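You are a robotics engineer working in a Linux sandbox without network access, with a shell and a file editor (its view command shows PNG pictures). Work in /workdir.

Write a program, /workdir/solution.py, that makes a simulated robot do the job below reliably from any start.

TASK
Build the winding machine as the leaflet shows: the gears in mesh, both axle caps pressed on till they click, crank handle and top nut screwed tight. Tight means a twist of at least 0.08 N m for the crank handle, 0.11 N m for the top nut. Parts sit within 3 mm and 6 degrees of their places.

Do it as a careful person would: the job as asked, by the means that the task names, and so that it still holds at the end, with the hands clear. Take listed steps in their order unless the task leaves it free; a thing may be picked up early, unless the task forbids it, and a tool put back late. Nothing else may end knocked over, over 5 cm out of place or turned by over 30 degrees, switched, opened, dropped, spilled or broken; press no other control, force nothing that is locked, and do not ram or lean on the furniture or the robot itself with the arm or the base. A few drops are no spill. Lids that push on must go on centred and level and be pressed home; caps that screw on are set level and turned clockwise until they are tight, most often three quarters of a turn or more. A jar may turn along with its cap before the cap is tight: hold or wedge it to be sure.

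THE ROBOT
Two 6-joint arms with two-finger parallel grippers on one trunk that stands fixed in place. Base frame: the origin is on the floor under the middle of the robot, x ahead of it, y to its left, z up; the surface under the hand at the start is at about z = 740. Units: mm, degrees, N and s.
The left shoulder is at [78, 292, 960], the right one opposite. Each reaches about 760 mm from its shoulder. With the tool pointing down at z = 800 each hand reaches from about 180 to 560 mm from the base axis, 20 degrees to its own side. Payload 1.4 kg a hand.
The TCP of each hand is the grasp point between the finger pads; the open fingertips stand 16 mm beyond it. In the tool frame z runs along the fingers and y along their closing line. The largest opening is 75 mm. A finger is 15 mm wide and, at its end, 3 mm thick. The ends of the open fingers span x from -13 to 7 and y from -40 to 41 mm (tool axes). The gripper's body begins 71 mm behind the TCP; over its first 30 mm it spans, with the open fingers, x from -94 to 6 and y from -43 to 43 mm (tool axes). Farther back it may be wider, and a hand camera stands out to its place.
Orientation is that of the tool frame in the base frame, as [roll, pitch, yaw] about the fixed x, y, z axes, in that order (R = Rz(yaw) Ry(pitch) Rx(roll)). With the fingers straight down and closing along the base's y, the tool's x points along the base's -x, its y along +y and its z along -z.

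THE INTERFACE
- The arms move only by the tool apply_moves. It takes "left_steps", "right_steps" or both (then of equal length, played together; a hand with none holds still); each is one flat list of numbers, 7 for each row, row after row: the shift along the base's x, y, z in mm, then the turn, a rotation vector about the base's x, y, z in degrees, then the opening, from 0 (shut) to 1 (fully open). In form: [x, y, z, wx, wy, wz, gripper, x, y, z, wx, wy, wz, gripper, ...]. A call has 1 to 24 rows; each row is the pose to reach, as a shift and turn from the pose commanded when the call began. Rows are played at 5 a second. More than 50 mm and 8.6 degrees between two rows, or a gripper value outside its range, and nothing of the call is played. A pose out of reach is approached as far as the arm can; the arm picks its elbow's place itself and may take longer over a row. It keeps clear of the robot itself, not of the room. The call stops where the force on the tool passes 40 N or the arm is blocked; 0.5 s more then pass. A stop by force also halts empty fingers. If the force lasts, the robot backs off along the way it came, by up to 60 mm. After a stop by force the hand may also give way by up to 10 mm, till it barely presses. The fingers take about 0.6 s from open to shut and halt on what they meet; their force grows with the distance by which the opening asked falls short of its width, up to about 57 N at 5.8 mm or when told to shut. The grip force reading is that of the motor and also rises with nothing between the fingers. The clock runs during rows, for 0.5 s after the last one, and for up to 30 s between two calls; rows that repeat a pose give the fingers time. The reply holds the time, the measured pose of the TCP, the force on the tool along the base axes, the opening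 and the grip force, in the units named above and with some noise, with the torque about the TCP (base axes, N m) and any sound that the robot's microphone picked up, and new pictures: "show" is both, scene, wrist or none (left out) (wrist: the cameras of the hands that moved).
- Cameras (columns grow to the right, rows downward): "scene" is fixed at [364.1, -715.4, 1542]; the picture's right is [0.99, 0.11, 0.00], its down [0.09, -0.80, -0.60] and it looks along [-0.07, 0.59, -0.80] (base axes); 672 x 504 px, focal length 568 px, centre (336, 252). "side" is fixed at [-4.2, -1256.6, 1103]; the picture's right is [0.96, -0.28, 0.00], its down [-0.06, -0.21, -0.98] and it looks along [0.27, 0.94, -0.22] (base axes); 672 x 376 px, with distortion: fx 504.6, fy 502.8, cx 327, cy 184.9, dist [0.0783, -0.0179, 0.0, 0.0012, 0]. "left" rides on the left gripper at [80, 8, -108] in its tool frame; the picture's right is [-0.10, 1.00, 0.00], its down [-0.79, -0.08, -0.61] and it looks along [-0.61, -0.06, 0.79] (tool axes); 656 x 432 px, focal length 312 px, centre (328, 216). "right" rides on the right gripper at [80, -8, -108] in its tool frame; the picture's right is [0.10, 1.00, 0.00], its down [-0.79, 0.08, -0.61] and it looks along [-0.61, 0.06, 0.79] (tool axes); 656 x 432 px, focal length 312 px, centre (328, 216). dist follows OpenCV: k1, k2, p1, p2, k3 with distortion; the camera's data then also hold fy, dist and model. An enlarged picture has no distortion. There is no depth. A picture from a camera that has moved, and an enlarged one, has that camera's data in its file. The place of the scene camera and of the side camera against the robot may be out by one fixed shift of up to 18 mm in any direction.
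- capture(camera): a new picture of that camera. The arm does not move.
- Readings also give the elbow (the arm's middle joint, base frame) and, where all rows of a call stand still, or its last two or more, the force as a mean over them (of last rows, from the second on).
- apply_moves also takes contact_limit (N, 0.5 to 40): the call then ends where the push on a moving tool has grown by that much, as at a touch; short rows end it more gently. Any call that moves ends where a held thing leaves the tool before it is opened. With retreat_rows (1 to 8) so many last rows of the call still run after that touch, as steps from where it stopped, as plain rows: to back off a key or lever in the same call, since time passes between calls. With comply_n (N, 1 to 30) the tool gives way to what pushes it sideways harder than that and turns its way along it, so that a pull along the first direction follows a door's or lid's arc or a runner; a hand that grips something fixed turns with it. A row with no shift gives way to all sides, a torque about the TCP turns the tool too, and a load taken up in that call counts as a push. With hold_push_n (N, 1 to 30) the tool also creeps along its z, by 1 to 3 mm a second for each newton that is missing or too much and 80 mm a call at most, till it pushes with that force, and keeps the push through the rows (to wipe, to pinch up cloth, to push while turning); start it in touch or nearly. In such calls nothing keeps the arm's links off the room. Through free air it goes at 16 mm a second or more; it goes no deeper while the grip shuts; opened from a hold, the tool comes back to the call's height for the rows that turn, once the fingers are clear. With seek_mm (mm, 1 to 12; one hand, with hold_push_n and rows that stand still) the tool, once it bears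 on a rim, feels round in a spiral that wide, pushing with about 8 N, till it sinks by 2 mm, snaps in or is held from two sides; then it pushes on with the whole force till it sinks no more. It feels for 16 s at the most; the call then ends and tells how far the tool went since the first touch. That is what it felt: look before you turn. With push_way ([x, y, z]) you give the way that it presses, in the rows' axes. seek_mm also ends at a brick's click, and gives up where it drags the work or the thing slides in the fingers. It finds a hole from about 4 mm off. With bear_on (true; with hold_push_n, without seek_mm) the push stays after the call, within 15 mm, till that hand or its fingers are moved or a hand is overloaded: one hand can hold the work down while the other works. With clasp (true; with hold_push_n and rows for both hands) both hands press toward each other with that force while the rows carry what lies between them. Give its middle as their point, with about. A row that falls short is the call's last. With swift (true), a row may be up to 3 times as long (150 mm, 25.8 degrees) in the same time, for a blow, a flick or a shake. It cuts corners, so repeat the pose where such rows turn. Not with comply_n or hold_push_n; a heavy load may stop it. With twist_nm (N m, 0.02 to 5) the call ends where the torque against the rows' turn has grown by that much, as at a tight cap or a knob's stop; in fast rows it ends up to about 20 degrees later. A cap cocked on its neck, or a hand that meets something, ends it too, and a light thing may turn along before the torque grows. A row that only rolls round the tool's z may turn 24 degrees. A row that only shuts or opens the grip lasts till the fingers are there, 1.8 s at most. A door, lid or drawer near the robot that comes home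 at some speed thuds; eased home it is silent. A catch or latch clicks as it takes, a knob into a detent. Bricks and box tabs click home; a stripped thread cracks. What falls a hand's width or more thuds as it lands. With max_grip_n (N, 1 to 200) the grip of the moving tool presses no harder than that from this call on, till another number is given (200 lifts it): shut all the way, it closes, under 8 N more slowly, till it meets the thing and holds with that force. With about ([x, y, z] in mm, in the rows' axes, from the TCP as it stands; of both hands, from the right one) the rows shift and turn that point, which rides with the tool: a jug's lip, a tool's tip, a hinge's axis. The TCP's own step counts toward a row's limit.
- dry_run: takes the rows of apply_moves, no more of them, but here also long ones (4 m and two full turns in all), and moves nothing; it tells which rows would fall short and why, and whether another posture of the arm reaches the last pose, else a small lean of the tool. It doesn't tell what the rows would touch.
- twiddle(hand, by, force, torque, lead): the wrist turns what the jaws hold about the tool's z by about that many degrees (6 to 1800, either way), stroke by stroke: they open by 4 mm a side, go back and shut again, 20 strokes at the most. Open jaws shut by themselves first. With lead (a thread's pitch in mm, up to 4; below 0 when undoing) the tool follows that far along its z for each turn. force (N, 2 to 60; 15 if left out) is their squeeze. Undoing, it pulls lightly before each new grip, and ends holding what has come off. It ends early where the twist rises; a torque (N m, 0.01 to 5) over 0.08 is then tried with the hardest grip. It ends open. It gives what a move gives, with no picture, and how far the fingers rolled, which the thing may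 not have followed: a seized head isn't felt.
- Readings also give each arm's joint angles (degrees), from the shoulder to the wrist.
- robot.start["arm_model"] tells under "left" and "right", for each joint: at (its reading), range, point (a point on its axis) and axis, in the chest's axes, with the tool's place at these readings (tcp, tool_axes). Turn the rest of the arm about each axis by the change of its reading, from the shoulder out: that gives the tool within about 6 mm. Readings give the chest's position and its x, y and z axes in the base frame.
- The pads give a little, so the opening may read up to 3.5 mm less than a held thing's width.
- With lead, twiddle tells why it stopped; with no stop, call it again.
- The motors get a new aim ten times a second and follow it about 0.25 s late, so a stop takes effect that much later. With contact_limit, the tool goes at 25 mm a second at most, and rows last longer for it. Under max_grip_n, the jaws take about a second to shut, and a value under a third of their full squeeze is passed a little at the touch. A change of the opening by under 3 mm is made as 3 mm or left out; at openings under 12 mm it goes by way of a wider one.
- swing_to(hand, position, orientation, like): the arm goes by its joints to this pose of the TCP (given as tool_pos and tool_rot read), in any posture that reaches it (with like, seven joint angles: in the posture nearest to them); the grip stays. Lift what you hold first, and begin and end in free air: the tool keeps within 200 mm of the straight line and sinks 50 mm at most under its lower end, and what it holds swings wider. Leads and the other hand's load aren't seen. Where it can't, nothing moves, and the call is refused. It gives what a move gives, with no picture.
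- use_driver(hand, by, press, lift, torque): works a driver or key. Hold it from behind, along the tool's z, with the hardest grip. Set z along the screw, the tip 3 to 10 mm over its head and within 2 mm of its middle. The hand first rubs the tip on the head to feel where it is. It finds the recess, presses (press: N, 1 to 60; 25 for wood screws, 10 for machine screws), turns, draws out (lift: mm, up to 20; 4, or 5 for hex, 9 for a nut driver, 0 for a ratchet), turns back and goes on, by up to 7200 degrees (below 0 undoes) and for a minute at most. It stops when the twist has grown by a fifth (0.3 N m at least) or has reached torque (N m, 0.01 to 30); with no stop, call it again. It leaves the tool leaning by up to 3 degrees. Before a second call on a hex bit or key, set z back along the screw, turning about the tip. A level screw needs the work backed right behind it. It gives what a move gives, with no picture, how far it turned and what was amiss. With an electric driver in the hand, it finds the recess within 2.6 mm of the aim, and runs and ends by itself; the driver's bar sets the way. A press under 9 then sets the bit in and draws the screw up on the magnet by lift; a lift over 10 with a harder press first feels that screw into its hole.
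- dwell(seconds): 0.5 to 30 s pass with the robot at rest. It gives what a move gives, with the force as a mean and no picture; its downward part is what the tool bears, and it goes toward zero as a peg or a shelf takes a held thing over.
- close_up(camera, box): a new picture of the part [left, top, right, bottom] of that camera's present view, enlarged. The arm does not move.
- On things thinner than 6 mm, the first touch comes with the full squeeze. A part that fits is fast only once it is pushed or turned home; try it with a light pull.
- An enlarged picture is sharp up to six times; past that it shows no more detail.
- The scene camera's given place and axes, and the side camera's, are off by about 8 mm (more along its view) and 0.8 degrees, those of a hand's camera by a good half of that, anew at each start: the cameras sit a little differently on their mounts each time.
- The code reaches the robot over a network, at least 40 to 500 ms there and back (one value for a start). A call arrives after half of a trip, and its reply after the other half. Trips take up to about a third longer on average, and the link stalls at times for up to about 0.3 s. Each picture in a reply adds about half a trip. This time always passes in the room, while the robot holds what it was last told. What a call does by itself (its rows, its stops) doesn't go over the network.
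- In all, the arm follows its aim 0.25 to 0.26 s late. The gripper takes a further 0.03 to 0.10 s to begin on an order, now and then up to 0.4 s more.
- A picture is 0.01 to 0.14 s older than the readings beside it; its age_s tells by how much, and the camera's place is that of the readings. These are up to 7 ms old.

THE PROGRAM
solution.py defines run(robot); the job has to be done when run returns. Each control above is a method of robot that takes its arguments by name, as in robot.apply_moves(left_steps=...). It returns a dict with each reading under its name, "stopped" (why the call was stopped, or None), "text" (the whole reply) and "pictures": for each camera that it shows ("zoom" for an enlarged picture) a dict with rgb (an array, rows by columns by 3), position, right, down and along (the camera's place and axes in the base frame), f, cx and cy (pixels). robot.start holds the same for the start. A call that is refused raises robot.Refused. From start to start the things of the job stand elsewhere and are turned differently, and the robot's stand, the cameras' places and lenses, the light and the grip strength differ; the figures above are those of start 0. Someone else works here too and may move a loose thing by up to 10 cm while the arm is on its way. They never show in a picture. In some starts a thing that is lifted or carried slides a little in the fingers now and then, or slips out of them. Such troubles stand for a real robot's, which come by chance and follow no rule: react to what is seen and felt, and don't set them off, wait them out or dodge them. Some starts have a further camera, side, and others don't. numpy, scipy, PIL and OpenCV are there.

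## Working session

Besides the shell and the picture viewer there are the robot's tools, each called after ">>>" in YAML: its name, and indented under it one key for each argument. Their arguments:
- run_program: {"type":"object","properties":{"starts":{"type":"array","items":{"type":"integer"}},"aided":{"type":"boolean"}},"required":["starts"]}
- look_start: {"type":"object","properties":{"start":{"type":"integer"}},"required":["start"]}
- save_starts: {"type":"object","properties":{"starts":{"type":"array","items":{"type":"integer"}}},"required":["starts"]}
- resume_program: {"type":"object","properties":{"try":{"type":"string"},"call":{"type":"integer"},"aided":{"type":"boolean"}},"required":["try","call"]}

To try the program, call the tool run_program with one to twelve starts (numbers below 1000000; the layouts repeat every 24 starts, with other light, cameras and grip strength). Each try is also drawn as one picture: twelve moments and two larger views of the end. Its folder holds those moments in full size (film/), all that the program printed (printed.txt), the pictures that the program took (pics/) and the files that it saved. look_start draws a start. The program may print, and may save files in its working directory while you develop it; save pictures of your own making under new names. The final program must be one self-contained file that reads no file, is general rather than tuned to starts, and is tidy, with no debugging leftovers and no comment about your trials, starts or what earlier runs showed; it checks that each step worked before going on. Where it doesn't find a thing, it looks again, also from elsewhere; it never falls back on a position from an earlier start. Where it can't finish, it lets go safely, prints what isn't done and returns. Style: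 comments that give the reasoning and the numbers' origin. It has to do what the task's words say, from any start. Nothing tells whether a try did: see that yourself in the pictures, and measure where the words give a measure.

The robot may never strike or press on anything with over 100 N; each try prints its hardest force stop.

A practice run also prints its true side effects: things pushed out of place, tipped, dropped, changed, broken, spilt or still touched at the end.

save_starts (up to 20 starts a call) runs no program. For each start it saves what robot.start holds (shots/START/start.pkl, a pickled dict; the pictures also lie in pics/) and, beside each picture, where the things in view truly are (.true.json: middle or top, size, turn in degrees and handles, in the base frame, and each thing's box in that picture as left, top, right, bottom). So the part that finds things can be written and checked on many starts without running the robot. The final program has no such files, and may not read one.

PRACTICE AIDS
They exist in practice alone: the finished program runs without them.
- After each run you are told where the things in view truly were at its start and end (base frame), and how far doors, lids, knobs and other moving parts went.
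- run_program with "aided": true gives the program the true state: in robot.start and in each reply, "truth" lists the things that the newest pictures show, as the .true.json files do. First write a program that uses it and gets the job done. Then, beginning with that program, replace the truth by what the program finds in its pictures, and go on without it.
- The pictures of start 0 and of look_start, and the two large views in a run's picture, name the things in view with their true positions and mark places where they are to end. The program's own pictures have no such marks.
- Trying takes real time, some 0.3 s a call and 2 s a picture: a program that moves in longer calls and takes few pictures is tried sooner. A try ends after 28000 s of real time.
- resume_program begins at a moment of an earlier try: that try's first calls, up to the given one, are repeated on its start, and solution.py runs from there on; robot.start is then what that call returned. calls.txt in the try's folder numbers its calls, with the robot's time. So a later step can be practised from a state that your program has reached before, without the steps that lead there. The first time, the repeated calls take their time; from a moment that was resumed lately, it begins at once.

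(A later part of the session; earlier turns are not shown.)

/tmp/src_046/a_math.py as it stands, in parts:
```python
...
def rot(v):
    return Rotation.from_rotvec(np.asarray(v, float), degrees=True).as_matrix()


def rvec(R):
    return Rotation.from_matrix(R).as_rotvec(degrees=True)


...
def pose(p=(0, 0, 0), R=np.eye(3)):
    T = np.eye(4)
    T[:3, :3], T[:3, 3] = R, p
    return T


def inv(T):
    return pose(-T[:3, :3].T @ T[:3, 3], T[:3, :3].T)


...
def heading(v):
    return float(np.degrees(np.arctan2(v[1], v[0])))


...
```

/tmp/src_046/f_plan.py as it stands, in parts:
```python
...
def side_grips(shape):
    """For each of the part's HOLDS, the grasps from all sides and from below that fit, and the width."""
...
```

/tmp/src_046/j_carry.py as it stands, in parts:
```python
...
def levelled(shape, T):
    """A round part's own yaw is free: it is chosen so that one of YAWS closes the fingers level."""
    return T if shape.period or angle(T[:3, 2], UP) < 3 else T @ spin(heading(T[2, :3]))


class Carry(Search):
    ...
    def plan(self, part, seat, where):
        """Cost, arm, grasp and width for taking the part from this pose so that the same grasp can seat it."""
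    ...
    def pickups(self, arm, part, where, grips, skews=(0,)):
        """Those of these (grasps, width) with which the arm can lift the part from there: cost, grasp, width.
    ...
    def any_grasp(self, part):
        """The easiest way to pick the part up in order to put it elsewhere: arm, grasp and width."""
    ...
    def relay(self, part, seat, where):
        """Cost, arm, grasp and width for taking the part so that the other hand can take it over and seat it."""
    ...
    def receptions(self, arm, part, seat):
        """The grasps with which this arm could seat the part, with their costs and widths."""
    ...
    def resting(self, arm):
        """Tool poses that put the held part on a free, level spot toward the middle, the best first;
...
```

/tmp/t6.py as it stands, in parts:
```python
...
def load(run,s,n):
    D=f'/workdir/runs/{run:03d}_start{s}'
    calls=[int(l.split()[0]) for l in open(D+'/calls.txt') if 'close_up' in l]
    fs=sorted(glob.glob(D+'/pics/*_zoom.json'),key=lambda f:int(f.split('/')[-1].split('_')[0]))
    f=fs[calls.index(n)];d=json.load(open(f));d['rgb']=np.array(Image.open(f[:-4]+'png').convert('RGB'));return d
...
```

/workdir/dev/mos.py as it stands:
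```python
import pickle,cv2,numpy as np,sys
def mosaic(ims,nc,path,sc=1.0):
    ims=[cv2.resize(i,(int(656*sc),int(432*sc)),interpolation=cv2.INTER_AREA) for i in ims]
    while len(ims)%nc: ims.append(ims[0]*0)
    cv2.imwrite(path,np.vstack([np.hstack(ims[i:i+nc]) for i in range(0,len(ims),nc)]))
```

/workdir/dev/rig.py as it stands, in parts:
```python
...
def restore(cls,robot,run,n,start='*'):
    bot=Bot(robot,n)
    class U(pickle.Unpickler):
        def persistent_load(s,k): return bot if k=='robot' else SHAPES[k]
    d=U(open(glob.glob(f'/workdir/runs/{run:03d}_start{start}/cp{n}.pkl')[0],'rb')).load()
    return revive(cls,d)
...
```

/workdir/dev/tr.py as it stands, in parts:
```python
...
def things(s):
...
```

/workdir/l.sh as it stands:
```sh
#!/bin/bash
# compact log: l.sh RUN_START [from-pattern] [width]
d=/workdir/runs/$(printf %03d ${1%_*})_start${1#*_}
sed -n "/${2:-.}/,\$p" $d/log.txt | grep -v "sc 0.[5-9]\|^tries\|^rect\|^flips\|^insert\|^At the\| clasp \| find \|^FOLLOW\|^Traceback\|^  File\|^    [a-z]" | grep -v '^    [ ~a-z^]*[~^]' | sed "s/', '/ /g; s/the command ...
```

```bash
cd /workdir && ./l.sh 46_15 "===== yarn guide" 200 | head -90
```

```text
===== yarn guide
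 1139 take left yarn guide 20.5 -> 1.00
   1142 l rn guide f671 sc 0.35 0.75 d [ 0.7 -1.8 -1.   5.9 -2.1  2.9] 0.2s
 1147 bring left 35.0 -> 
 1168 lower left 8.0 180.0 2.5 0.0 -> 13.81
TROUBLE 1232 the yarn guide does not go on ['build:120 put_guide:121 enter:202 ease:235']
 1253 bring left 35.0 -> 
   1255 r rn guide f709 sc 0.35 d [0. 0. 0. 0. 0. 0.] FAILED
   1259 r rn guide f741 sc 0.23 d [0. 0. 0. 0. 0. 0.] FAILED
   1263 r rn guide f777 sc 0.23 d [0. 0. 0. 0. 0. 0.] FAILED
   1268 r rn guide f801 sc 0.25 d [0. 0. 0. 0. 0. 0.] FAILED
 1269 lower left 8.0 180.0 2.5 0.0 -> 13.18
 1269 enter left 15.0 7.0 180.0 -> 
   1272 r rn guide f802 sc 0.40 d [0. 0. 0. 0. 0. 0.] FAILED
 1273 lower left -1.0 180.0 -> 13.71
   ## 1274 heard: thud
   1276 r base     f1604 sc 0.48 0.44 0.50 d [ 0.1 -0.   0.3 -0.   0.  -0. ] 1.8s
   1277 r rn guide f934 sc 0.08 d [0. 0. 0. 0. 0. 0.] FAILED
TROUBLE 1277 the yarn guide is not where it was ['build:120 put_guide:125 leave:249 height:270 __init__:15']
TROUBLE 1410 the yarn guide is not to be seen ['build:120 obtain:218 find:310']
TROUBLE 1538 the yarn guide is not to be seen ['build:120 obtain:218 find:310']
TROUBLE 1671 the yarn guide is not to be seen ['build:120 obtain:218 find:310']
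TROUBLE 1805 the yarn guide is not to be seen ['build:120 obtain:218 find:310']
TROUBLE 1805 the yarn guide could not be fitted ['build:128']
a_math.Trouble: the yarn guide could not be fitted
```

```bash
cd /workdir && sed -n '/===== yarn guide/,$p' runs/046_start15/log.txt | grep -v "^tries\|^rect\|^flips" | awk 'NR>5 && NR<75' | cut -c1-130; cat mm.py; sed -n '/===== crank/,$p' runs/046_start14/log.txt | head -30 | cut -c1-200
```

```text
   1134 l rn guide f654 sc 0.83 0.80 d [0.2 0.  0.1 0.  0.1 0.1] 0.5s
 1136 clasp left yarn guide 20.5 -> 
   1139 l rn guide f650 sc 0.82 0.79 d [ 0.4  0.   0.3 -0.1 -0.2  0.9] 0.4s
 1139 take left yarn guide 20.5 -> 1.00
   1142 l rn guide f671 sc 0.35 0.75 d [ 0.7 -1.8 -1.   5.9 -2.1  2.9] 0.2s
   1144 r base     f582 sc 0.80 d [-1.3  0.2  1.5 -0.   0.2 -0.1] 0.3s
 1147 bring left 35.0 -> 
   1148 l rn guide f625 sc 0.71 0.71 d [ 0.   0.   0.1 -0.  -0.   0. ] 0.4s
   1149 r base     f714 sc 0.83 d [-0.4 -0.2  0.6 -0.   0.1 -0. ] 0.3s
   1149 r rn guide f714 sc 0.64 d [ 2.8  0.   0.5 -0.1 -0.  -0. ] 0.1s
   1150 l base     f683 sc 0.77 d [-0.3  1.  -0.3 -0.1  0.1 -0.3] 0.2s
   1152 l rn guide f626 sc 0.68 0.68 d [ 0.  -0.   0.2  0.  -0.   0. ] 0.4s
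   1153 r base     f746 sc 0.84 d [-0.2 -0.1  0.3 -0.   0.  -0. ] 0.3s
   1153 r rn guide f746 sc 0.62 d [ 0.2  0.3 -0.  -0.   0.1 -0.1] 0.0s
   1154 l base     f704 sc 0.67 d [ 0.4  0.4 -0.1 -0.   0.1 -0. ] 0.1s
   1156 l rn guide f626 sc 0.71 0.72 d [-0.  -0.   0.1  0.  -0.  -0. ] 0.4s
   1157 r base     f785 sc 0.83 d [-0.1 -0.1  0.3 -0.   0.  -0. ] 0.3s
   1157 r rn guide f785 sc 0.63 d [ 0.3  0.2  0.  -0.   0.1 -0. ] 0.0s
   1158 l base     f696 sc 0.64 d [-0.5  0.5 -0.3 -0.  -0.  -0.1] 0.1s
   1166 l rn guide f622 sc 0.74 0.74 d [-0.   0.   0.2 -0.  -0.2  0. ] 0.5s
   1167 r base     f807 sc 0.81 d [-0.3 -0.1  0.   0.   0.1  0. ] 0.3s
   1167 r rn guide f807 sc 0.71 d [ 0.2  0.9 -1.5  0.2  0.5 -0.5] 0.1s
   1168 l base     f701 sc 0.57 0.58 d [-0.3  0.9 -0.5 -0.1  0.1 -0.2] 0.8s
 1168 lower left 8.0 180.0 2.5 0.0 -> 13.81
   1170 l rn guide f624 sc 0.73 0.72 d [-0.   0.   0.3  0.2 -0.3  0.2] 0.5s
   1171 r base     f786 sc 0.83 d [-0.  -0.1  0.2 -0.  -0.  -0. ] 0.3s
   1171 r rn guide f786 sc 0.84 d [ 0.3  0.9 -1.6  0.2  0.6 -0.5] 0.1s
   1172 l base     f688 sc 0.63 d [-1.5  1.  -0.8 -0.1 -0.  -0.2] 0.2s
   1182 l rn guide f626 sc 0.72 0.72 d [-0.3 -0.1  0.2  0.9 -0.5 -0.1] 0.5s
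   1183 r base     f803 sc 0.79 d [-0.1 -0.1 -0.1  0.  -0.   0. ] 0.3s
   1183 r rn guide f803 sc 0.84 d [-0.4  1.1 -1.5  0.2  0.6 -0.6] 0.1s
   1184 l base     f703 sc 0.61 d [-2.   0.9 -1.  -0.1 -0.1 -0.3] 0.2s
   1186 l rn guide f623 sc 0.71 0.72 d [-0.  -0.1  0.2  0.5 -0.5  0.3] 0.5s
   1187 r base     f794 sc 0.80 d [ 0.  -0.1  0.1  0.  -0.   0. ] 0.3s
   1187 r rn guide f794 sc 0.84 d [ 0.7  0.3 -1.4  0.1  0.5 -0.4] 0.1s
   1188 l base     f685 sc 0.56 0.57 d [-0.2  0.7 -0.6 -0.1  0.2 -0.2] 0.7s
   1198 l rn guide f622 sc 0.70 0.70 d [-0.  -0.1  0.3  0.3 -0.6  0.3] 0.4s
   1199 r base     f802 sc 0.78 d [-0.1 -0.1 -0.1  0.  -0.   0. ] 0.3s
   1199 r rn guide f802 sc 0.86 d [-0.2  1.1 -1.3  0.1  0.6 -0.5] 0.1s
   1200 l base     f702 sc 0.59 0.59 d [-1.2  0.5 -0.7 -0.  -0.  -0.4] 0.7s
   1202 l rn guide f623 sc 0.73 0.74 d [-0.  -0.2  0.2  0.8 -0.6  0.3] 0.3s
   1203 r base     f786 sc 0.80 d [-0.  -0.1  0.   0.  -0.1  0. ] 0.2s
   1203 r rn guide f786 sc 0.84 d [ 0.8  0.6 -1.5  0.1  0.6 -0.5] 0.1s
   1204 l base     f690 sc 0.61 d [-0.6  0.9 -0.7 -0.1  0.1 -0.2] 0.2s
   1214 l rn guide f620 sc 0.72 0.71 d [-0.1  0.1  0.3 -0.1 -0.5  0.2] 0.5s
   1215 r base     f802 sc 0.78 d [-0.  -0.1 -0.1  0.  -0.   0. ] 0.3s
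   1215 r rn guide f802 sc 0.86 d [ 0.   0.6 -1.5  0.2  0.6 -0.1] 0.1s
   1216 l base     f703 sc 0.63 d [-1.4  0.5 -0.8 -0.  -0.1 -0.3] 0.2s
   1218 l rn guide f622 sc 0.70 0.71 d [-0.  -0.1  0.3  0.6 -0.5  0.3] 0.5s
   1219 r base     f782 sc 0.81 d [ 0.1 -0.1  0.1  0.  -0.   0. ] 0.3s
   1219 r rn guide f782 sc 0.86 d [ 0.3  1.  -1.2  0.1  0.5 -0.5] 0.1s
   1220 l base     f703 sc 0.64 d [-0.7  0.6 -0.7 -0.1  0.1 -0.3] 0.2s
   1230 l rn guide f620 sc 0.70 0.71 d [-0.2 -0.2  0.3  0.8 -0.5  0.1] 0.5s
   1231 r base     f798 sc 0.81 d [ 0.  -0.1  0.1  0.  -0.   0. ] 0.3s
   1231 r rn guide f798 sc 0.87 d [-0.5  1.1 -1.6  0.2  0.6 -0.7] 0.1s
   1232 l base     f700 sc 0.60 d [-2.   1.1 -1.  -0.1 -0.1 -0.3] 0.2s
TROUBLE 1232 the yarn guide does not go on ['build:120', 'put_guide:121', 'enter:202', 'ease:235']
At the yarn guide: the yarn guide does not go on.
   1238 l rn guide f622 sc 0.67 0.70 d [-0.  -0.   0.2  0.1 -0.2  0.1] 0.4s
   1245 r base     f539 sc 0.89 d [-0.1  0.3 -0.6 -0.1  0.   0. ] 0.7s
   1248 l rn guide f623 sc 0.53 0.57 d [ 0.1 -0.   0.1 -0.  -0.   0.1] 0.4s
   1250 r base     f586 sc 0.81 d [-0.3 -0.3  0.7  0.  -0.1  0.1] 0.3s
 1253 bring left 35.0 -> 
   1254 l rn guide f623 sc 0.54 0.56 d [ 0.1 -0.   0.1  0.  -0.1  0.1] 0.4s
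   1255 r base     f709 sc 0.81 d [-0.2 -0.2  0.4 -0.   0.   0. ] 0.3s
   1255 r rn guide f709 sc 0.35 d [0. 0. 0. 0. 0. 0.] FAILED
   1256 l base     f692 sc 0.84 d [-2.7  2.1 -0.5 -0.2 -0.2 -0.3] 0.3s
   1258 l rn guide f624 sc 0.53 0.59 d [ 0.2 -0.8  2.   2.5 -0.5  0.8] 0.4s
   1259 r base     f741 sc 0.83 d [-0.2 -0.1  0.3 -0.   0.   0. ] 0.3s
import sys,glob,cv2,numpy as np;sys.path.insert(0,'/workdir/dev')
from mos import mosaic
fs=[]
for a in sys.argv[1:]:
    r,s,n=a.split('_');fs+=sorted(glob.glob(f'/workdir/runs/{int(r):03d}_start{s}/d{int(n[:4] if n[:4].isdigit() else "".join(c for c in n if c.isdigit())):04d}{"".join(c for c in n if c.isalpha())}*.jpg'))[-1:]
ims=[cv2.imread(f) for f in fs]
mosaic([np.clip(i*max(min(2.2,110/i.mean()),1),0,255).astype('uint8') for i in ims],min(3,len(fs)) if len(fs)!=4 else 2,'/workdir/v/m.jpg',.72 if len(fs)>4 else .9)
===== crank handle
   660 r base     f450 sc 0.83 d [ 0.7 -1.2 -0.4  0.1  0.4 -0.2] 0.5s
   661 r rge gear f1008 sc 0.80 d [ 0.6  0.  -0.2  0.1 -0.1 -0. ] 0.7s
insert [0.06 0.06 0.23]
   663 r k handle f1868 sc 0.69 d [-2.7  0.8  2.1 -0.3  0.8  0.1] 0.2s
 663 find crank handle -> 
   666 r k handle f1390 sc 0.67 0.67 d [ 1.  -1.5  0.3  0.   0.1 -0.1] 0.4s
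   669 r k handle f1389 sc 0.64 0.64 d [ 0.3 -0.5  0.1  0.   0.  -0.1] 0.4s
   671 r k handle f1334 sc 0.66 0.66 d [ 1.  -0.6  0.1  0.   0.  -0.1] 0.4s
 674 clasp right crank handle 60.0 -> 
   677 r k handle f1309 sc 0.66 0.66 d [ 1.   0.2  0.3 -0.1  1.  -0.1] 0.2s
 677 take right crank handle 60.0 -> 1.00
TROUBLE 677 there is no free spot for the crank handle ['build:120', 'obtain:234', 'set_down:195', 'resting:191']
At the crank handle: there is no free spot for the crank handle.
   683 r k handle f1364 sc 0.69 0.70 d [0.  0.  0.  0.  0.2 0. ] 0.3s
rect base 0.6651694 [468.  12.] 152.0
flips [(0.25, 0.0), (0.27, 0.05), (0.24, -0.02), (0.26, 0.03), (0.28, 0.07), (0.75, 0.93)]
   688 l base     f444 sc 0.93 d [ 0.   0.9  0.1 -0.1  0.   0. ] 0.8s
TROUBLE 689 the crank handle can't be brought to its place in this grasp ['build:120', 'put_handle:234', 'bring:257']
At the crank handle: the crank handle can't be brought to its place in this grasp.
   695 r k handle f1365 sc 0.77 0.77 d [ 0. -0. -0. -0. -0. -0.] 0.3s
rect base 0.6738139 [464.  12.] 152.0
flips [(0.25, 0.0), (0.76, 0.65), (0.24, -0.02), (0.27, 0.03), (0.31, 0.13), (0.76, 0.93)]
   698 l base     f446 sc 0.94 d [ 0.   0.7  0.2 -0.   0.   0. ] 0.8s
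TROUBLE 699 there is no free spot for the crank handle ['build:116', 'recover:69', 'set_down:195', 'resting:191']
At the crank handle: there is no free spot for the crank handle.
   705 r k handle f1366 sc 0.76 0.76 d [ 0. -0. -0. -0. -0. -0.] 0.3s
rect base 0.62635636 [456.  12.] 148.0
flips [(0.28, 0.07), (0.75, 0.68), (0.28, 0.05), (0.22, -0.06), (0.29, 0.07), (0.75, 0.74)]
   709 l base     f453 sc 0.91 d [ 0.   0.4 -0.1 -0.1 -0.  -0. ] 0.8s
```

```bash
cd /workdir && python3 mm.py 46_15_1166uide 46_15_1167uide 46_15_1168base 46_15_1230uide 46_15_1231uide 46_15_1232base
```

```text
(no output)
```

View /workdir/v/m.jpg

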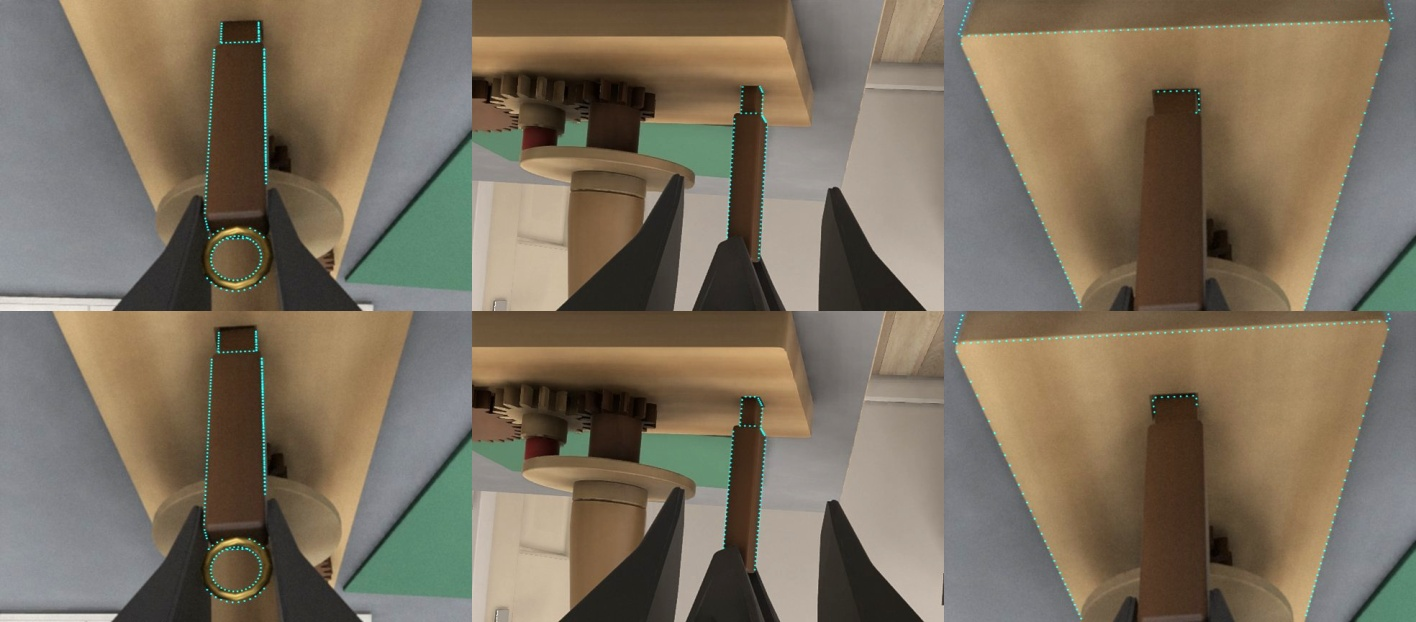

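```bash
cd /workdir && cat src/c_world.py && cat > /tmp/crop.py <<'E'
import sys,pickle,cv2,numpy as np
sys.path.insert(0,'/workdir/dev');sys.path.insert(0,'/workdir/src')
from mos import mosaic
run,start=sys.argv[1].split('_')
L=pickle.load(open(f'/workdir/runs/{int(run):03d}_start{start}/log.pkl','rb'))
ims=[]
for a in sys.argv[2:]:
    n,x,y,w=map(int,a.split(','))
    e=[l for l in L if l['n']==n][0];im=cv2.imdecode(e['jpg'],1)[...,::-1]
    c=im[max(y-w//3,0):max(y-w//3,0)+2*w//3,max(x-w//2,0):max(x-w//2,0)+w]
    c=cv2.resize(c,(656,432),interpolation=cv2.INTER_CUBIC);ims.append(np.clip(c*max(1,min(2.2,130/c.mean())),0,255).astype('uint8'))
mosaic(ims,2 if len(ims) in(2,4) else min(3,len(ims)),'/workdir/v/m.jpg',.72 if len(ims)>4 else .9)
E
python3 /tmp/crop.py 46_15 1158,325,130,150 1157,385,135,150 1168,325,130,150 1167,385,135,150 1232,322,130,150 1231,385,135,150
```

```text
from b_shape import *

# ---------------------------------------------------------------- what is known about arms and things


class Belief:
    """One Kalman filter over both arms' errors and the poses of all things. The arms' readings are some
    degrees off, so each sighting of a thing that stands still also calibrates the arm that saw it."""

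    def __init__(self):
        self.P = np.zeros((0, 0))
        self.members = []

    def enrol(self, member, sigma):
        n, k = len(self.P), len(sigma)
        self.P = np.pad(self.P, (0, k))
        self.P[n:, n:] = np.diag(np.square(sigma))
        self.members.append(member)
        return slice(n, n + k)

    def transform(self, at, rows, noise):
        """Makes the errors at this place a linear mix of all present errors, plus new noise."""
        self.P[at] = rows @ self.P
        self.P[:, at] = self.P @ rows.T
        self.P[at, at] += noise

    def learn(self, J, prior, shift, posterior):
        """Takes in that the quantity J x, known to within prior, was found shifted and known better."""
        gain = self.P @ J.T @ np.linalg.inv(prior)
        self.P -= gain @ (prior - posterior) @ gain.T
        self.P = (self.P + self.P.T) / 2
        step = gain @ shift
        for m in self.members:
            m.correct(step[m.at])


def carried(turn, lever):
    """How a nudge in axes turned by turn, about a pivot at -lever from a point, moves that point."""
    J = np.kron(np.eye(2), turn)
    J[:3, 3:] = np.radians(np.cross(turn.T, lever)).T
    return J


class Thing:
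    """A rigid thing that rests on the table (no parent), on another thing, or in a hand."""

    def __init__(self, belief, name, shape):
        self.belief, self.name, self.shape = belief, name, shape
        self.parent, self.local, self.known = None, pose(), False
        self.at = belief and belief.enrol(self, np.zeros(6))

    @property
    def pose(self):
        return self.local if self.parent is None else self.parent.pose @ self.local

    @property
    def mid(self):
        return apply(self.pose, self.shape.mid)

    def correct(self, step):
        self.local = nudge(self.local, step, apply(self.local, self.shape.mid))

    def slopes(self, point):
        """How all errors in the filter shift a point that rides on this thing, and turn it."""
        if self.parent is None:
            J, frame = np.zeros((6, len(self.belief.P))), np.eye(3)
        else:
            J, frame = self.parent.slopes(point), self.parent.pose[:3, :3]
        J[:, self.at] += carried(frame, point - self.mid)
        return J

    def put(self, local, cov, parent=None):
        """Starts afresh from this pose in the parent's frame."""
        self.parent, self.local, self.known = parent, local, True
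        self.belief.transform(self.at, np.zeros((6, len(self.belief.P))), cov)

    def hand_to(self, parent, cov):
        """From now on it moves with another parent; cov is how far it may shift in the change."""
        T, J = self.pose, self.slopes(self.mid)
        if parent is not None:
            J = np.kron(np.eye(2), parent.pose[:3, :3].T) @ (J - parent.slopes(self.mid))
            T = inv(parent.pose) @ T
        self.parent, self.local = parent, T
        self.belief.transform(self.at, J, cov)

    def loosen(self, cov):
        self.belief.P[self.at, self.at] += cov

    def seen_from(self, camera):
        """Its pose in the camera's frame, that pose's slopes and its covariance. The added floor is what
        edges can't tell: 0.3 % of the distance along the line of sight, a little across it."""
        mid, T = self.mid, inv(camera.pose) @ self.pose
        J = np.kron(np.eye(2), camera.pose[:3, :3].T) @ (self.slopes(mid) - camera.slopes(mid))
        sight = apply(T, self.shape.mid)
        floor = spread(0.08, 0.08 + 3 / self.shape.radius)
        floor[:3, :3] += np.outer(sight, sight) * DEPTH_DOUBT ** 2
        return T, J, J @ self.belief.P @ J.T + floor


DEPTH_DOUBT = 0.003
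```

View /workdir/v/m.jpg

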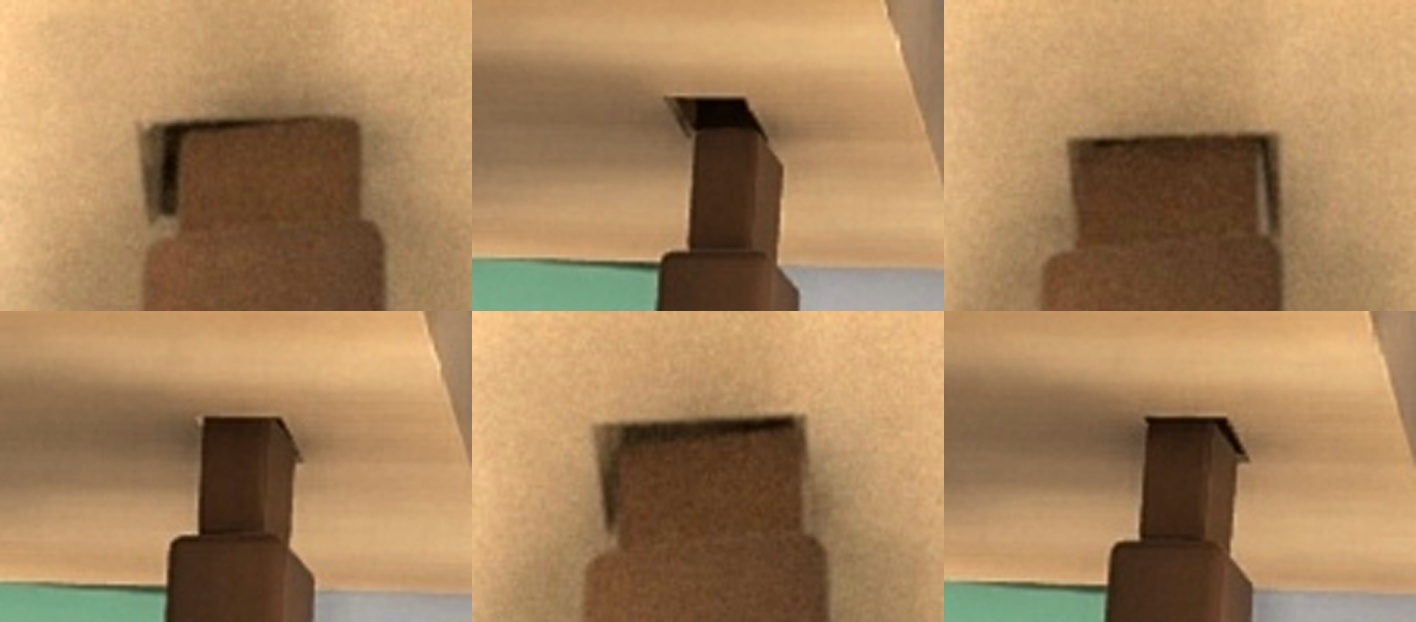

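```bash
cd /workdir && for d in runs/04[0-6]_start*; do if grep -q "===== yarn guide" $d/log.txt 2>/dev/null; then echo "${d##*/}: $(sed -n '/===== yarn guide/,$p' $d/log.txt | grep " take \| lower \| ease \| enter \|TRUE\|TROUBLE" | awk '{ if ($2=="take") printf "take %s %s %s|",$3,$6,$1; else if ($2=="lower") printf "low %s|",$NF; else if ($1=="TRUE") printf "TRUE"; else if ($1=="TROUBLE") printf "T|"; else printf "%s %s|",$2,$1}' | cut -c1-150)"; fi; done; cat src/b_shape.py | sed -n '/^class Bar/,/^class Fingers/p'
```

```text
040_start3: take left 14.0 1171|low 6.92|enter 1193|low -0.59|TRUE
042_start0: take left 20.5 961|T|T|take right 14.0 1071|low 7.61|enter 1099|low 0.52|TRUE
042_start11: take left 14.0 1146|low 13.35|enter 1167|low 1.10|TRUE
042_start2: take left 14.0 1032|low 13.78|low 8.22|enter 1062|low 0.49|TRUE
042_start4: take left 14.0 968|low 8.86|enter 991|low 0.97|TRUE
042_start6: take left 14.0 1061|low 15.46|low 14.39|low 14.22|T|low 10.55|enter 1166|low 1.12|TRUE
042_start7: take left 14.0 963|low 13.90|low 13.96|low 15.21|T|low 9.56|enter 1052|low 2.18|TRUE
042_start9: take left 20.5 974|T|T|take right 14.0 1057|low 13.91|low 6.73|enter 1098|low 0.42|TRUE
046_start1: take left 20.5 977|low 8.36|enter 999|low 0.13|TRUE
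046_start10: take left 20.5 1301|take right 20.5 1328|low 7.18|enter 1356|TRUE
046_start12: take left 20.5 1230|low 6.97|enter 1254|low 0.40|TRUE
046_start13: take left 14.0 1005|low 6.60|enter 1031|low -0.44|TRUE
046_start15: take left 20.5 1139|low 13.81|T|low 13.18|enter 1269|low 13.71|T|T|T|T|T|T|
046_start16: take left 14.0 991|low 6.24|enter 1014|low -0.18|TRUE
046_start18: take left 14.0 1063|low 9.07|enter 1089|low 0.21|TRUE
046_start19: take left 20.5 1377|take right 14.0 1404|low 7.02|enter 1427|low 0.23|TRUE
046_start5: take left 14.0 975|low 7.43|enter 999|low 0.55|TRUE
046_start8: take left 14.0 1006|low 12.15|enter 1025|low 6.24|TRUE
class Bar:
    """An upright box whose edges are rounded: only its outline shows sharply."""
    hole = False

    def __init__(self, a, b, z0, z1, rounding):
        self.mid, self.rounding = UP * (z0 + z1) / 2, rounding
        self.half = np.array([a, b, z1 - z0]) / 2 - rounding

    def inside(self, P, m):
        return np.linalg.norm(np.maximum(np.abs(P - self.mid) - self.half, 0), axis=-1) < self.rounding - m

    def edges(self, eye, step):
        axes = np.eye(3)
        for along, i, j in ((0, 1, 2), (1, 2, 0), (2, 0, 1)):
            n = int(np.clip(2 * self.half[along] / step, 1, 60))
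            for a, b in ((1, 1), (1, -1), (-1, 1), (-1, -1)):
                corner = self.mid + (a * axes[i] + b * axes[j]) * self.half
                out = unit(np.cross(axes[along], eye - corner))
                if out[i] * a * out[j] * b > -0.05:
                    out = out * np.sign(out[i] * a + out[j] * b)
                    t = (2 * np.arange(n)[:, None] + 1) / n - 1
                    yield corner + out * self.rounding + t * axes[along] * self.half, np.tile(axes[along], (n, 1))


class Eyelet:
    """A wire ring that stands in the y-z plane."""
    hole = False

    def __init__(self, height, radius, wire):
        self.mid, self.radius, self.wire = UP * height, radius, wire

    def inside(self, P, m):
        return np.hypot(np.hypot(P[..., 1], P[..., 2] - self.mid[2]) - self.radius, P[..., 0]) < self.wire - m

    def edges(self, eye, step):
        a = np.linspace(0, 2 * np.pi, int(np.clip(2 * np.pi * self.radius / step, 12, 60)), endpoint=False)
        P = self.mid + self.radius * np.c_[0 * a, np.cos(a), np.sin(a)]
        along = np.c_[0 * a, -np.sin(a), np.cos(a)]
        side = np.cross(along, eye - P)
        side *= self.wire / (np.linalg.norm(side, axis=1)[:, None] + 1e-9)
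        yield P + side, along
        yield P - side, along


def sight_lines(P, eye, lo, hi, steps):
    """Which lines from the points to the eye cross a box, and points along them inside it."""
    d = eye - P
    with np.errstate(divide="ignore", invalid="ignore"):
        a, b = (lo - P) / d, (hi - P) / d
    t0 = np.maximum(np.nanmax(np.minimum(a, b), 1), 0)
    t1 = np.minimum(np.nanmin(np.maximum(a, b), 1), 1)
    k = t1 > t0
    return k, P[k, None] + (t0[k, None] + (t1 - t0)[k, None] * steps)[..., None] * d[k, None]


class Shape:
    """Solids and holes about one axis. It looks the same after a turn by period (0: after any turn)."""

    def __init__(self, *solids, period=0):
        self.solids, self.period = solids, period
        self.corners = np.vstack([p for s in solids for eye in np.eye(3)[:2] * 1e3 for p, _ in s.edges(eye, 6)])
        self.lo, self.hi = self.corners.min(0), self.corners.max(0)
        self.mid = np.array([0, 0, (self.lo[2] + self.hi[2]) / 2])
        self.radius = np.linalg.norm(self.corners - self.mid, axis=1).max()
        self._skin = None

    def inside(self, P, m=0.12):
        out = np.all((P > self.lo - 1) & (P < self.hi + 1), -1)
        Q = P[out]
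        hit = np.zeros(len(Q), bool)
        for s in self.solids:
            hit = hit & ~s.inside(Q, -m) if s.hole else hit | s.inside(Q, m)
        out[out] = hit
        return out

    def skin(self):
        """Points a few millimetres apart all over it, for telling how near the hand comes."""
        if self._skin is None:
            step = float(np.clip(self.radius / 10, 3, 7))
            grid = np.stack(np.meshgrid(*[np.linspace(a, b, int((b - a) / step) + 2) for a, b in
                                          zip(self.lo, self.hi)]), -1).reshape(-1, 3)
            grid = grid[self.inside(grid, -0.3)]
            bare = ~(self.inside(grid + UP * step) & self.inside(grid - UP * step))
            sides = [p for s in self.solids for eye in ([1e3, 0, 0], [0, 1e3, 0])
                     for p, _ in s.edges(np.array(eye), step)]
            P = np.vstack([grid[bare]] + sides)
            self._skin = P[np.unique(np.rint(P / step * 1.5), axis=0, return_index=True)[1]]
        return self._skin

    def hides(self, P, eye):
        k, Q = sight_lines(P, eye, self.lo, self.hi, np.linspace(0.05, 1, 28) ** 1.8)
        k[k] = self.inside(Q).any(1)
        return k

    def edges(self, eye, step):
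        P, V = map(np.vstack, zip(*[e for s in self.solids for e in s.edges(eye, step)]))
        seen = ~self.hides(P, eye)
        return P[seen], V[seen]


class Fingers:
```

```bash
cd /workdir && cat > /tmp/rel.py <<'E'
import sys,pickle,cv2,numpy as np
sys.path.insert(0,'/workdir/dev');sys.path.insert(0,'/workdir/src')
from l_run import *
np.set_printoptions(precision=2,suppress=True,linewidth=190)
L=pickle.load(open('/workdir/runs/046_start15/log.pkl','rb'))
for l in L:
    if 1148<=l['n']<=1232 and (l['n']<1173 or l['n']>1212):
        T=inv(l['all']['base']@pose([SOCKET_X,0,DECK]))@l['all']['yarn guide']
        R=T[:3,:3] if T[0,0]>0 else T[:3,:3]@rot([0,0,180])
        print(l['n'],l['hand'][0],l['name'][-5:],T[:3,3],rvec(R), np.round(l['q'],1) if l['hand']=='left' and l['name']=='base' else '')
E
python3 /tmp/rel.py; sed -n '/^def fit/,$p' src/b_shape.py
```

```text
1148 l guide [-2.07  1.27 18.88] [-0.1   0.38 -3.06] 
1149 r base [-2.51  0.98 18.9 ] [-0.11  0.38 -3.12] 
1149 r guide [-5.02  2.04 18.69] [-0.01  0.29 -3.16] 
1150 l base [-5.06  2.91 18.24] [ 0.18  0.26 -3.31] [ 49.8  25.9  96.9  39.1 108.9  50.4]
1152 l guide [-2.63  0.86 10.99] [-0.09  0.39 -0.27] 
1153 r base [-2.81  0.85 11.08] [-0.08  0.38 -0.28] 
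1153 r guide [-3.04  0.83 11.31] [-0.1   0.31 -0.19] 
1154 l base [-3.16  0.67 11.23] [-0.1   0.3  -0.26] [ 49.8  27.4  96.4  39.1 109.5  53.6]
1156 l guide [-2.    1.25  2.66] [0.09 0.14 0.06] 
1157 r base [-2.1   1.24  2.71] [0.1  0.13 0.06] 
1157 r guide [-2.41  1.3   2.86] [0.1  0.08 0.13] 
1158 l base [-2.25  2.23  2.62] [0.21 0.11 0.18] [ 49.8  28.2  97.2  37.7 109.9  53.9]
1166 l guide [ 0.09 -0.5  -1.64] [-0.37 -0.31 -0.33] 
1167 r base [-0.18 -0.25 -1.61] [-0.36 -0.32 -0.37] 
1167 r guide [-0.3  -1.82 -0.64] [-0.66 -0.74  0.09] 
1168 l base [-0.17 -0.89 -1.19] [-0.5  -0.77  0.  ] [ 49.7  28.5  97.9  36.  109.7  53.4]
1170 l guide [-3.14 -3.35  2.21] [-0.74  0.55 -0.7 ] 
1171 r base [-3.17 -3.39  2.22] [-0.73  0.55 -0.68] 
1171 r guide [-3.34 -5.11  3.11] [-1.04  0.1  -0.05] 
1172 l base [-3.06 -3.13  2.4 ] [-0.8   0.08 -0.01] [ 49.4  28.7  96.6  37.6 108.5  53.2]
1214 l guide [-0.4  -0.85 -1.15] [-0.1   0.02 -0.51] 
1215 r base [-0.44 -0.84 -1.13] [-0.1   0.02 -0.47] 
1215 r guide [-0.71 -2.47 -0.52] [-0.4  -0.03  0.14] 
1216 l base [-0.16 -0.47 -1.02] [-0.11 -0.09  0.19] [ 49.5  29.5  96.1  37.6 109.5  52.9]
1218 l guide [-0.02 -2.14  2.78] [-0.33  0.47 -0.67] 
1219 r base [ 0.06 -2.25  2.78] [-0.32  0.48 -0.62] 
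1219 r guide [-0.08 -3.51  3.77] [-0.56  0.03 -0.13] 
1220 l base [ 0.17 -1.95  3.29] [-0.31 -0.02 -0.23] [ 49.5  29.1  95.7  38.  109.4  52.5]
1230 l guide [-0.72 -0.12 -0.53] [ 0.16  0.8  -0.46] 
1231 r base [-0.72 -0.19 -0.53] [ 0.16  0.81 -0.42] 
1231 r guide [-0.03 -2.    0.62] [-0.17  0.17  0.17] 
1232 l base [ 0.41  0.42 -0.33] [0.16 0.14 0.31] [ 49.5  29.7  95.7  38.1 109.9  52.9]
def fit(shape, T, pic, expected, cov, others=(), reaches=(6, 3, 1.5, 0.8)):
    """Refines T, a pose in the camera's frame, searching ever less far (mm) for the edges.
    Gives the pose, the share of the edges that were found, its covariance and the edge points' count."""
    info = np.linalg.inv(cov)
    for mm in reaches:
        pivot = apply(T, shape.mid)
        P, V = visible_edges(shape, T, pic, others)
        if len(P) < 12:
            return T, 0.0, cov, len(P)
        normal, J = edge_slopes(pic, P, V, pivot)
        reach = float(np.clip(mm * pic.f / np.median(P[:, 2]), 2.5, 45))
        offset, contrast = pic.edges_near(pic.pixels(P), normal, reach)
        # A contrast of 0.035 is about twice the pictures' grain.
        trust = contrast ** 2 / (contrast ** 2 + 0.035 ** 2) * (1 + contrast / (contrast[:, :1] + 1e-9)) / 2
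        x, x0 = np.zeros(6), gap6(T, expected, shape.mid)
        for narrowing in (0.7, 0.5, 0.4, 0.3, 0.25, 0.2, 0.2):
            s = max(narrowing * reach, 0.6)
            w = trust * np.exp(-0.5 * ((offset - (J @ x)[:, None]) / s) ** 2)
            w = w / (w.sum(1)[:, None] + 0.15) / (2 * s) ** 2
            H = J.T @ (J * w.sum(1)[:, None]) + info
            x = np.linalg.solve(H, J.T @ (w * offset).sum(1) - info @ x0)
        T = nudge(T, x, pivot)
    miss = (offset - (J @ x)[:, None]) / max(0.9, 0.25 * reach)
    return T, float((trust * np.exp(-0.5 * miss ** 2)).max(1).mean()), np.linalg.inv(H), len(P)
```

```bash
cd /workdir && cat > /tmp/t14.py <<'E'
import sys;sys.path.insert(0,'/workdir/dev')
from rig import *
class R:
    start={'truth':[]};Refused=Exception
w=restore(Job,R(),46,657,14)
L=pickle.load(open('runs/046_start14/log.pkl','rb'))
l=[x for x in L if x['n']==671][0]
for n,T in l['all'].items():
    if n in w.things: print(n,T[:3,3],round(heading(T[:,0])),T[:3,2])
part=w.things['crank handle'];part.local=levelled(part.shape,l['all']['crank handle'])
seat=w.steps[8][1]
print(w.plan(part,seat,part.pose)[0],w.relay(part,seat,part.pose)[0])
for arm in w.arms.values():
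    ways=w.pickups(arm,part,part.pose,side_grips(part.shape));print(arm.hand,len(ways),len(list(w.receptions(arm,part,seat))))
arm,G,width=w.any_grasp(part);print(arm.hand,G,width,part.pose@G)
pickle.dump((G,),open('/tmp/G14.pkl','wb'))
part.local=inv(G);part.parent=arm;arm.held=part;arm.gap=58
try: print(len(w.resting(arm)))
except Trouble as e: print(e)
E
python3 /tmp/t14.py; ls runs/046_start14/film | head -20; python3 mm.py 46_14_0663ndle 46_14_0671ndle
```

```text
base [448.29  21.25 740.03] -29 [0. 0. 1.]
right board [ 477.75 -284.91  739.99] -90 [0. 0. 1.]
left board [422.65 325.7  739.97] -99 [-0. -0.  1.]
spindle gear [408.13  44.72 763.46] -38 [-0.   -0.01  1.  ]
idler gear [445.54  23.02 763.05] -168 [-0. -0.  1.]
large gear [513.71 -15.44 763.27] -122 [-0.  0.  1.]
first cap [445.38  23.02 785.02] 11 [-0. -0.  1.]
second cap [513.71 -15.38 785.26] 91 [0.   0.01 1.  ]
yarn plate [407.9   44.07 803.48] -38 [0. 0. 1.]
winding core [407.46  43.5  820.32] 52 [0.01 0.   1.  ]
top nut [408.37  43.74 879.15] -29 [ 0.01 -0.    1.  ]
crank handle [ 623.68 -358.67  752.33] -133 [-0.05 -1.   -0.  ]
yarn guide [490.55 374.96 746.3 ] -9 [ 0.   -0.01  1.  ]
inf inf
left 0 216
right 0 432
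right [[-0.5  -0.   -0.87  7.79]
 [ 0.87 -0.   -0.5   4.5 ]
 [ 0.   -1.    0.   30.  ]
 [ 0.    0.    0.    1.  ]] 60.000008 [[  -0.86    0.05    0.5   617.71]
 [   0.04    1.     -0.02 -388.43]
 [  -0.5     0.     -0.87  760.04]
 [   0.      0.      0.      1.  ]]
33
00_0s.png
01_48s.png
02_110s.png
03_159s.png
04_223s.png
05_351s.png
06_485s.png
07_744s.png
08_874s.png
09_1023s.png
10_1265s.png
11_1437s.png
```

View /workdir/v/m.jpg

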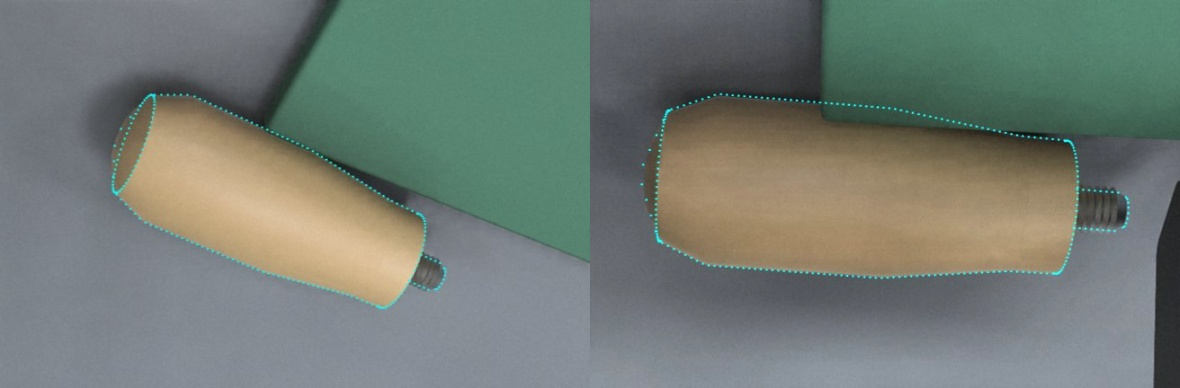

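```bash
cd /workdir && ./l.sh 46_10 "===== top nut" 170 | sed '/===== crank/,$d' | grep -v "^turned" | head -50; ./l.sh 46_16 "===== top nut" 170 | sed '/===== crank/,$d' | tail -32
```

```text
===== top nut
 674 take left top nut 25.5 -> 1.00
TROUBLE 674 the top nut can't be brought to its place in this grasp ['build:120 put_nut:217 bring:257']
TROUBLE 686 the top nut can't be brought to its place in this grasp ['build:120 put_nut:217 bring:257']
spots [2.9] [348.26  10.27 758.65]
 706 set_down left -> 
   712 r top nut  f1454 sc 0.24 0.72 d [ 5.6  1.5  1.8 -0.3 -0.3 -0.7] 0.4s
 722 take right top nut 25.5 -> 1.00
 727 bring right 40.0 -> 
   735 r base     f683 sc 0.37 0.60 d [-0.8 -0.  -0.4 -0.  -0.   0.1] 0.7s
 745 ease right 10.5 -> 
rose 1.7396993286009774
 756 leave right 35.0 -> 6.66
stroke right 80 35.00000000016368
   ## stop 932 stopped in row 14 (right hand): the held thing left the tool; 
TROUBLE 933 the right arm was stopped in row 14 (right hand): the held thing left the tool ['build:122 tighten_nut:281 turn:296 follow:160 send:125 heed:131']
stroke right 100 35.00000000016366
   ## stop 964 stopped in row 11 (right hand): the held thing left the tool; 
TROUBLE 965 the right arm was stopped in row 11 (right hand): the held thing left the tool ['build:122 tighten_nut:281 turn:296 follow:160 send:125 heed:131']
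stroke right 100 35.000000000163645
   ## stop 990 stopped in row 11 (right hand): the held thing left the tool; 
TROUBLE 991 the right arm was stopped in row 11 (right hand): the held thing left the tool ['build:122 tighten_nut:281 turn:296 follow:160 send:125 heed:131']
stroke right 100 35.00000000016366
   TRUE top nut: in base [-46.01  -0.2 ] foot 120.0 top 137.0 yaw -99.0 tilt 0 base [519.0, -117.0] -179.0 0
== checkpoint 1035  t=2048 real=2963 cpu=258
turned 0 6.87 [0.02, 0.02, 0.01]
turned 160 6.04 [-0.03, -0.03, -0.06]
turned 320 5.54 [0.03, -0.02, -0.05]
turned 480 4.84 [0.01, 0.03, -0.02]
turned 640 4.57 [0.04, 0.0, -0.02]
turned 800 4.23 [0.0, 0.01, -0.08]
turned 960 3.55 [-0.01, 0.01, -0.05]
turned 1120 3.30 [-0.03, 0.02, -0.06]
turned 1280 2.74 [0.0, 0.03, -0.06]
turned 1440 2.40 [0.06, -0.02, 0.0]
turned 1600 1.95 [-0.02, 0.0, -0.05]
turned 1760 1.37 [0.03, 0.01, -0.01]
turned 1920 1.21 [-0.03, 0.02, -0.01]
turned 2080 0.49 [0.0, 0.01, -0.04]
   ## stop 639 stopped in row 17 (right hand): the held thing left the tool; 
TROUBLE 640 the right arm was stopped in row 17 (right hand): the held thing left the tool ['build:122 tighten_nut:281 turn:296 follow:160 send:125 heed:131']
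stroke right 160 0.00011459665254114654
turned 2080 0.64 [0.04, 0.02, 0.01]
   ## stop 665 stopped in row 14 (right hand): the held thing left the tool; 
TROUBLE 666 the right arm was stopped in row 14 (right hand): the held thing left the tool ['build:122 tighten_nut:281 turn:296 follow:160 send:125 heed:131']
stroke right 160 0.00011459665254114654
turned 2080 0.59 [0.0, 0.0, 0.04]
   ## stop 692 stopped in row 15 (right hand): the held thing left the tool; 
TROUBLE 693 the right arm was stopped in row 15 (right hand): the held thing left the tool ['build:122 tighten_nut:281 turn:296 follow:160 send:125 heed:131']
stroke right 160 0.00011459665254114654
turned 2080 0.73 [-0.01, 0.02, 0.02]
turned 2240 0.65 [-0.02, -0.02, 0.03]
turned 2400 0.53 [-0.03, 0.02, 0.0]
turned 2560 0.54 [-0.06, 0.0, 0.06]
turned 2720 0.37 [-0.03, -0.05, -0.01]
   TRUE top nut: in base [-46.69   0.22] foot 120.0 top 137.0 yaw 160.0 tilt 0 base [394.0, -106.0] 47.0 0
== checkpoint 741  t=1347 real=2056 cpu=208
```

```bash
cd /workdir && grep "TRUE\|TROUBLE\|=====\|## " runs/046_start19/log.txt | sed "s/', '/ /g; s/foot.*tilt . base/ base/" | cut -c1-170; cat runs/046_start19/printed.txt | tail -5; ls runs/046_start19 | grep -v "^d[0-9]"
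```

```text
===== spindle gear
TROUBLE 117 the right arm fell 31 mm short ['build:120 put_spindle:44 lower:239 line:193 follow:164']
TROUBLE 170 the right arm fell 32 mm short ['build:120 put_spindle:44 lower:239 line:193 follow:164']
TROUBLE 188 the spindle gear is not where it was ['build:116 recover:69 set_down:205 see:75 __init__:15']
   TRUE spindle gear: in base [-46.87   0.56]  base [388.0, -158.0] 147.0 0
===== idler gear
   TRUE idler gear: in base [-4.44 -0.5 ]  base [388.0, -158.0] 147.0 0
===== large gear
   TRUE large gear: in base [74.33 -0.62]  base [388.0, -158.0] 147.0 0
===== first cap
   ## 435 heard: snap
   TRUE first cap: in base [-3.61  0.04]  base [388.0, -158.0] 147.0 0
===== second cap
   ## 502 heard: snap
   TRUE second cap: in base [74.33 -0.62]  base [388.0, -158.0] 147.0 0
===== yarn plate
   TRUE yarn plate: in base [-46.03   1.11]  base [388.0, -158.0] 147.0 0
===== winding core
   ## stop 596 stopped in row 9 (right hand): the held thing left the tool; the commanded pose is now the measured one
TROUBLE 597 the right arm was stopped in row 9 (right hand): the held thing left the tool ['show_underside:91 go:29 travel:185 follow:160 send:125 heed:131']
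   TRUE winding core: in base [-46.87   0.56]  base [388.0, -158.0] 147.0 0
===== top nut
   TRUE top nut: in base [-46.04   0.31]  base [388.0, -160.0] 146.0 0
===== crank handle
TROUBLE 996 the crank handle does not go on ['build:120 put_handle:235 start_thread:205 ease:235']
TROUBLE 1084 the crank handle does not go on ['build:120 put_handle:235 start_thread:205 ease:235']
   TRUE crank handle: in base [ 45.62 -24.72]  base [386.0, -160.0] 146.0 0
===== yarn guide
   TRUE yarn guide: in base [-119.81   -1.2 ]  base [386.0, -160.0] 146.0 0
calls.txt
cp1359.pkl
cp1436.pkl
cp260.pkl
cp327.pkl
cp387.pkl
cp440.pkl
cp508.pkl
cp569.pkl
cp62.pkl
cp692.pkl
cp854.pkl
film
film.png
log.pkl
log.txt
pics
printed.txt
solution.py
```

```bash
cd /workdir && ./l.sh 46_17 "===== idler" 200 | head -50
```

```text
===== idler gear
   135 r ler gear f1137 sc 0.05 0.09 d [0. 0. 0. 0. 0. 0.] FAILED
TROUBLE 135 the idler gear is not where it was ['build:120 obtain:226 take:95 see:75 __init__:15']
TROUBLE 155 there is no clear way for the right arm ['find:305 overview:151 <genexpr>:151 view:58 go:28 find_way:168']
   ## 167 right hand out of reach, approached as far as the arm can: row 15 (row 15: the arm would meet the robot's body; short by 7.0 mm and 1.0 degrees)
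   ## 183 right hand out of reach, approached as far as the arm can: row 3 (row 3: the arm would meet the robot's body; short by 3.0 mm and 0.0 degrees)
 184 take right idler gear 24.0 -> 1.00
spots [2.7] [322.69  46.43 771.35]
TROUBLE 184 there is no clear way for the right arm ['build:120 obtain:234 set_down:204 go:28 find_way:168']
   ## 189 right hand out of reach, approached as far as the arm can: row 2 (row 2: the arm would meet the robot's body; short by 3.0 mm and 0.0 degrees)
TROUBLE 190 the right arm fell 29 mm short ['recover:60 free_hands:52 lift_off:34 rise:199 line:193 follow:164']
   ## 195 right hand out of reach, approached as far as the arm can: row 2 (row 2: the arm would meet the robot's body; short by 6.0 mm and 0.0 degrees)
TROUBLE 196 the right arm fell 30 mm short ['recover:60 free_hands:52 lift_off:34 rise:199 line:193 follow:164']
   ## 201 right hand out of reach, approached as far as the arm can: row 2 (row 2: the arm would meet the robot's body; short by 7.0 mm and 0.0 degrees)
TROUBLE 202 the right arm fell 30 mm short ['recover:60 free_hands:52 lift_off:34 rise:199 line:193 follow:164']
   ## 207 right hand out of reach, approached as far as the arm can: row 2 (row 2: the arm would meet the robot's body; short by 6.0 mm and 0.0 degrees)
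TROUBLE 208 the right arm fell 30 mm short ['recover:60 free_hands:52 lift_off:34 rise:199 line:193 follow:164']
TROUBLE 208 the idler gear could not be fitted ['build:128']
a_math.Trouble: the idler gear could not be fitted
```

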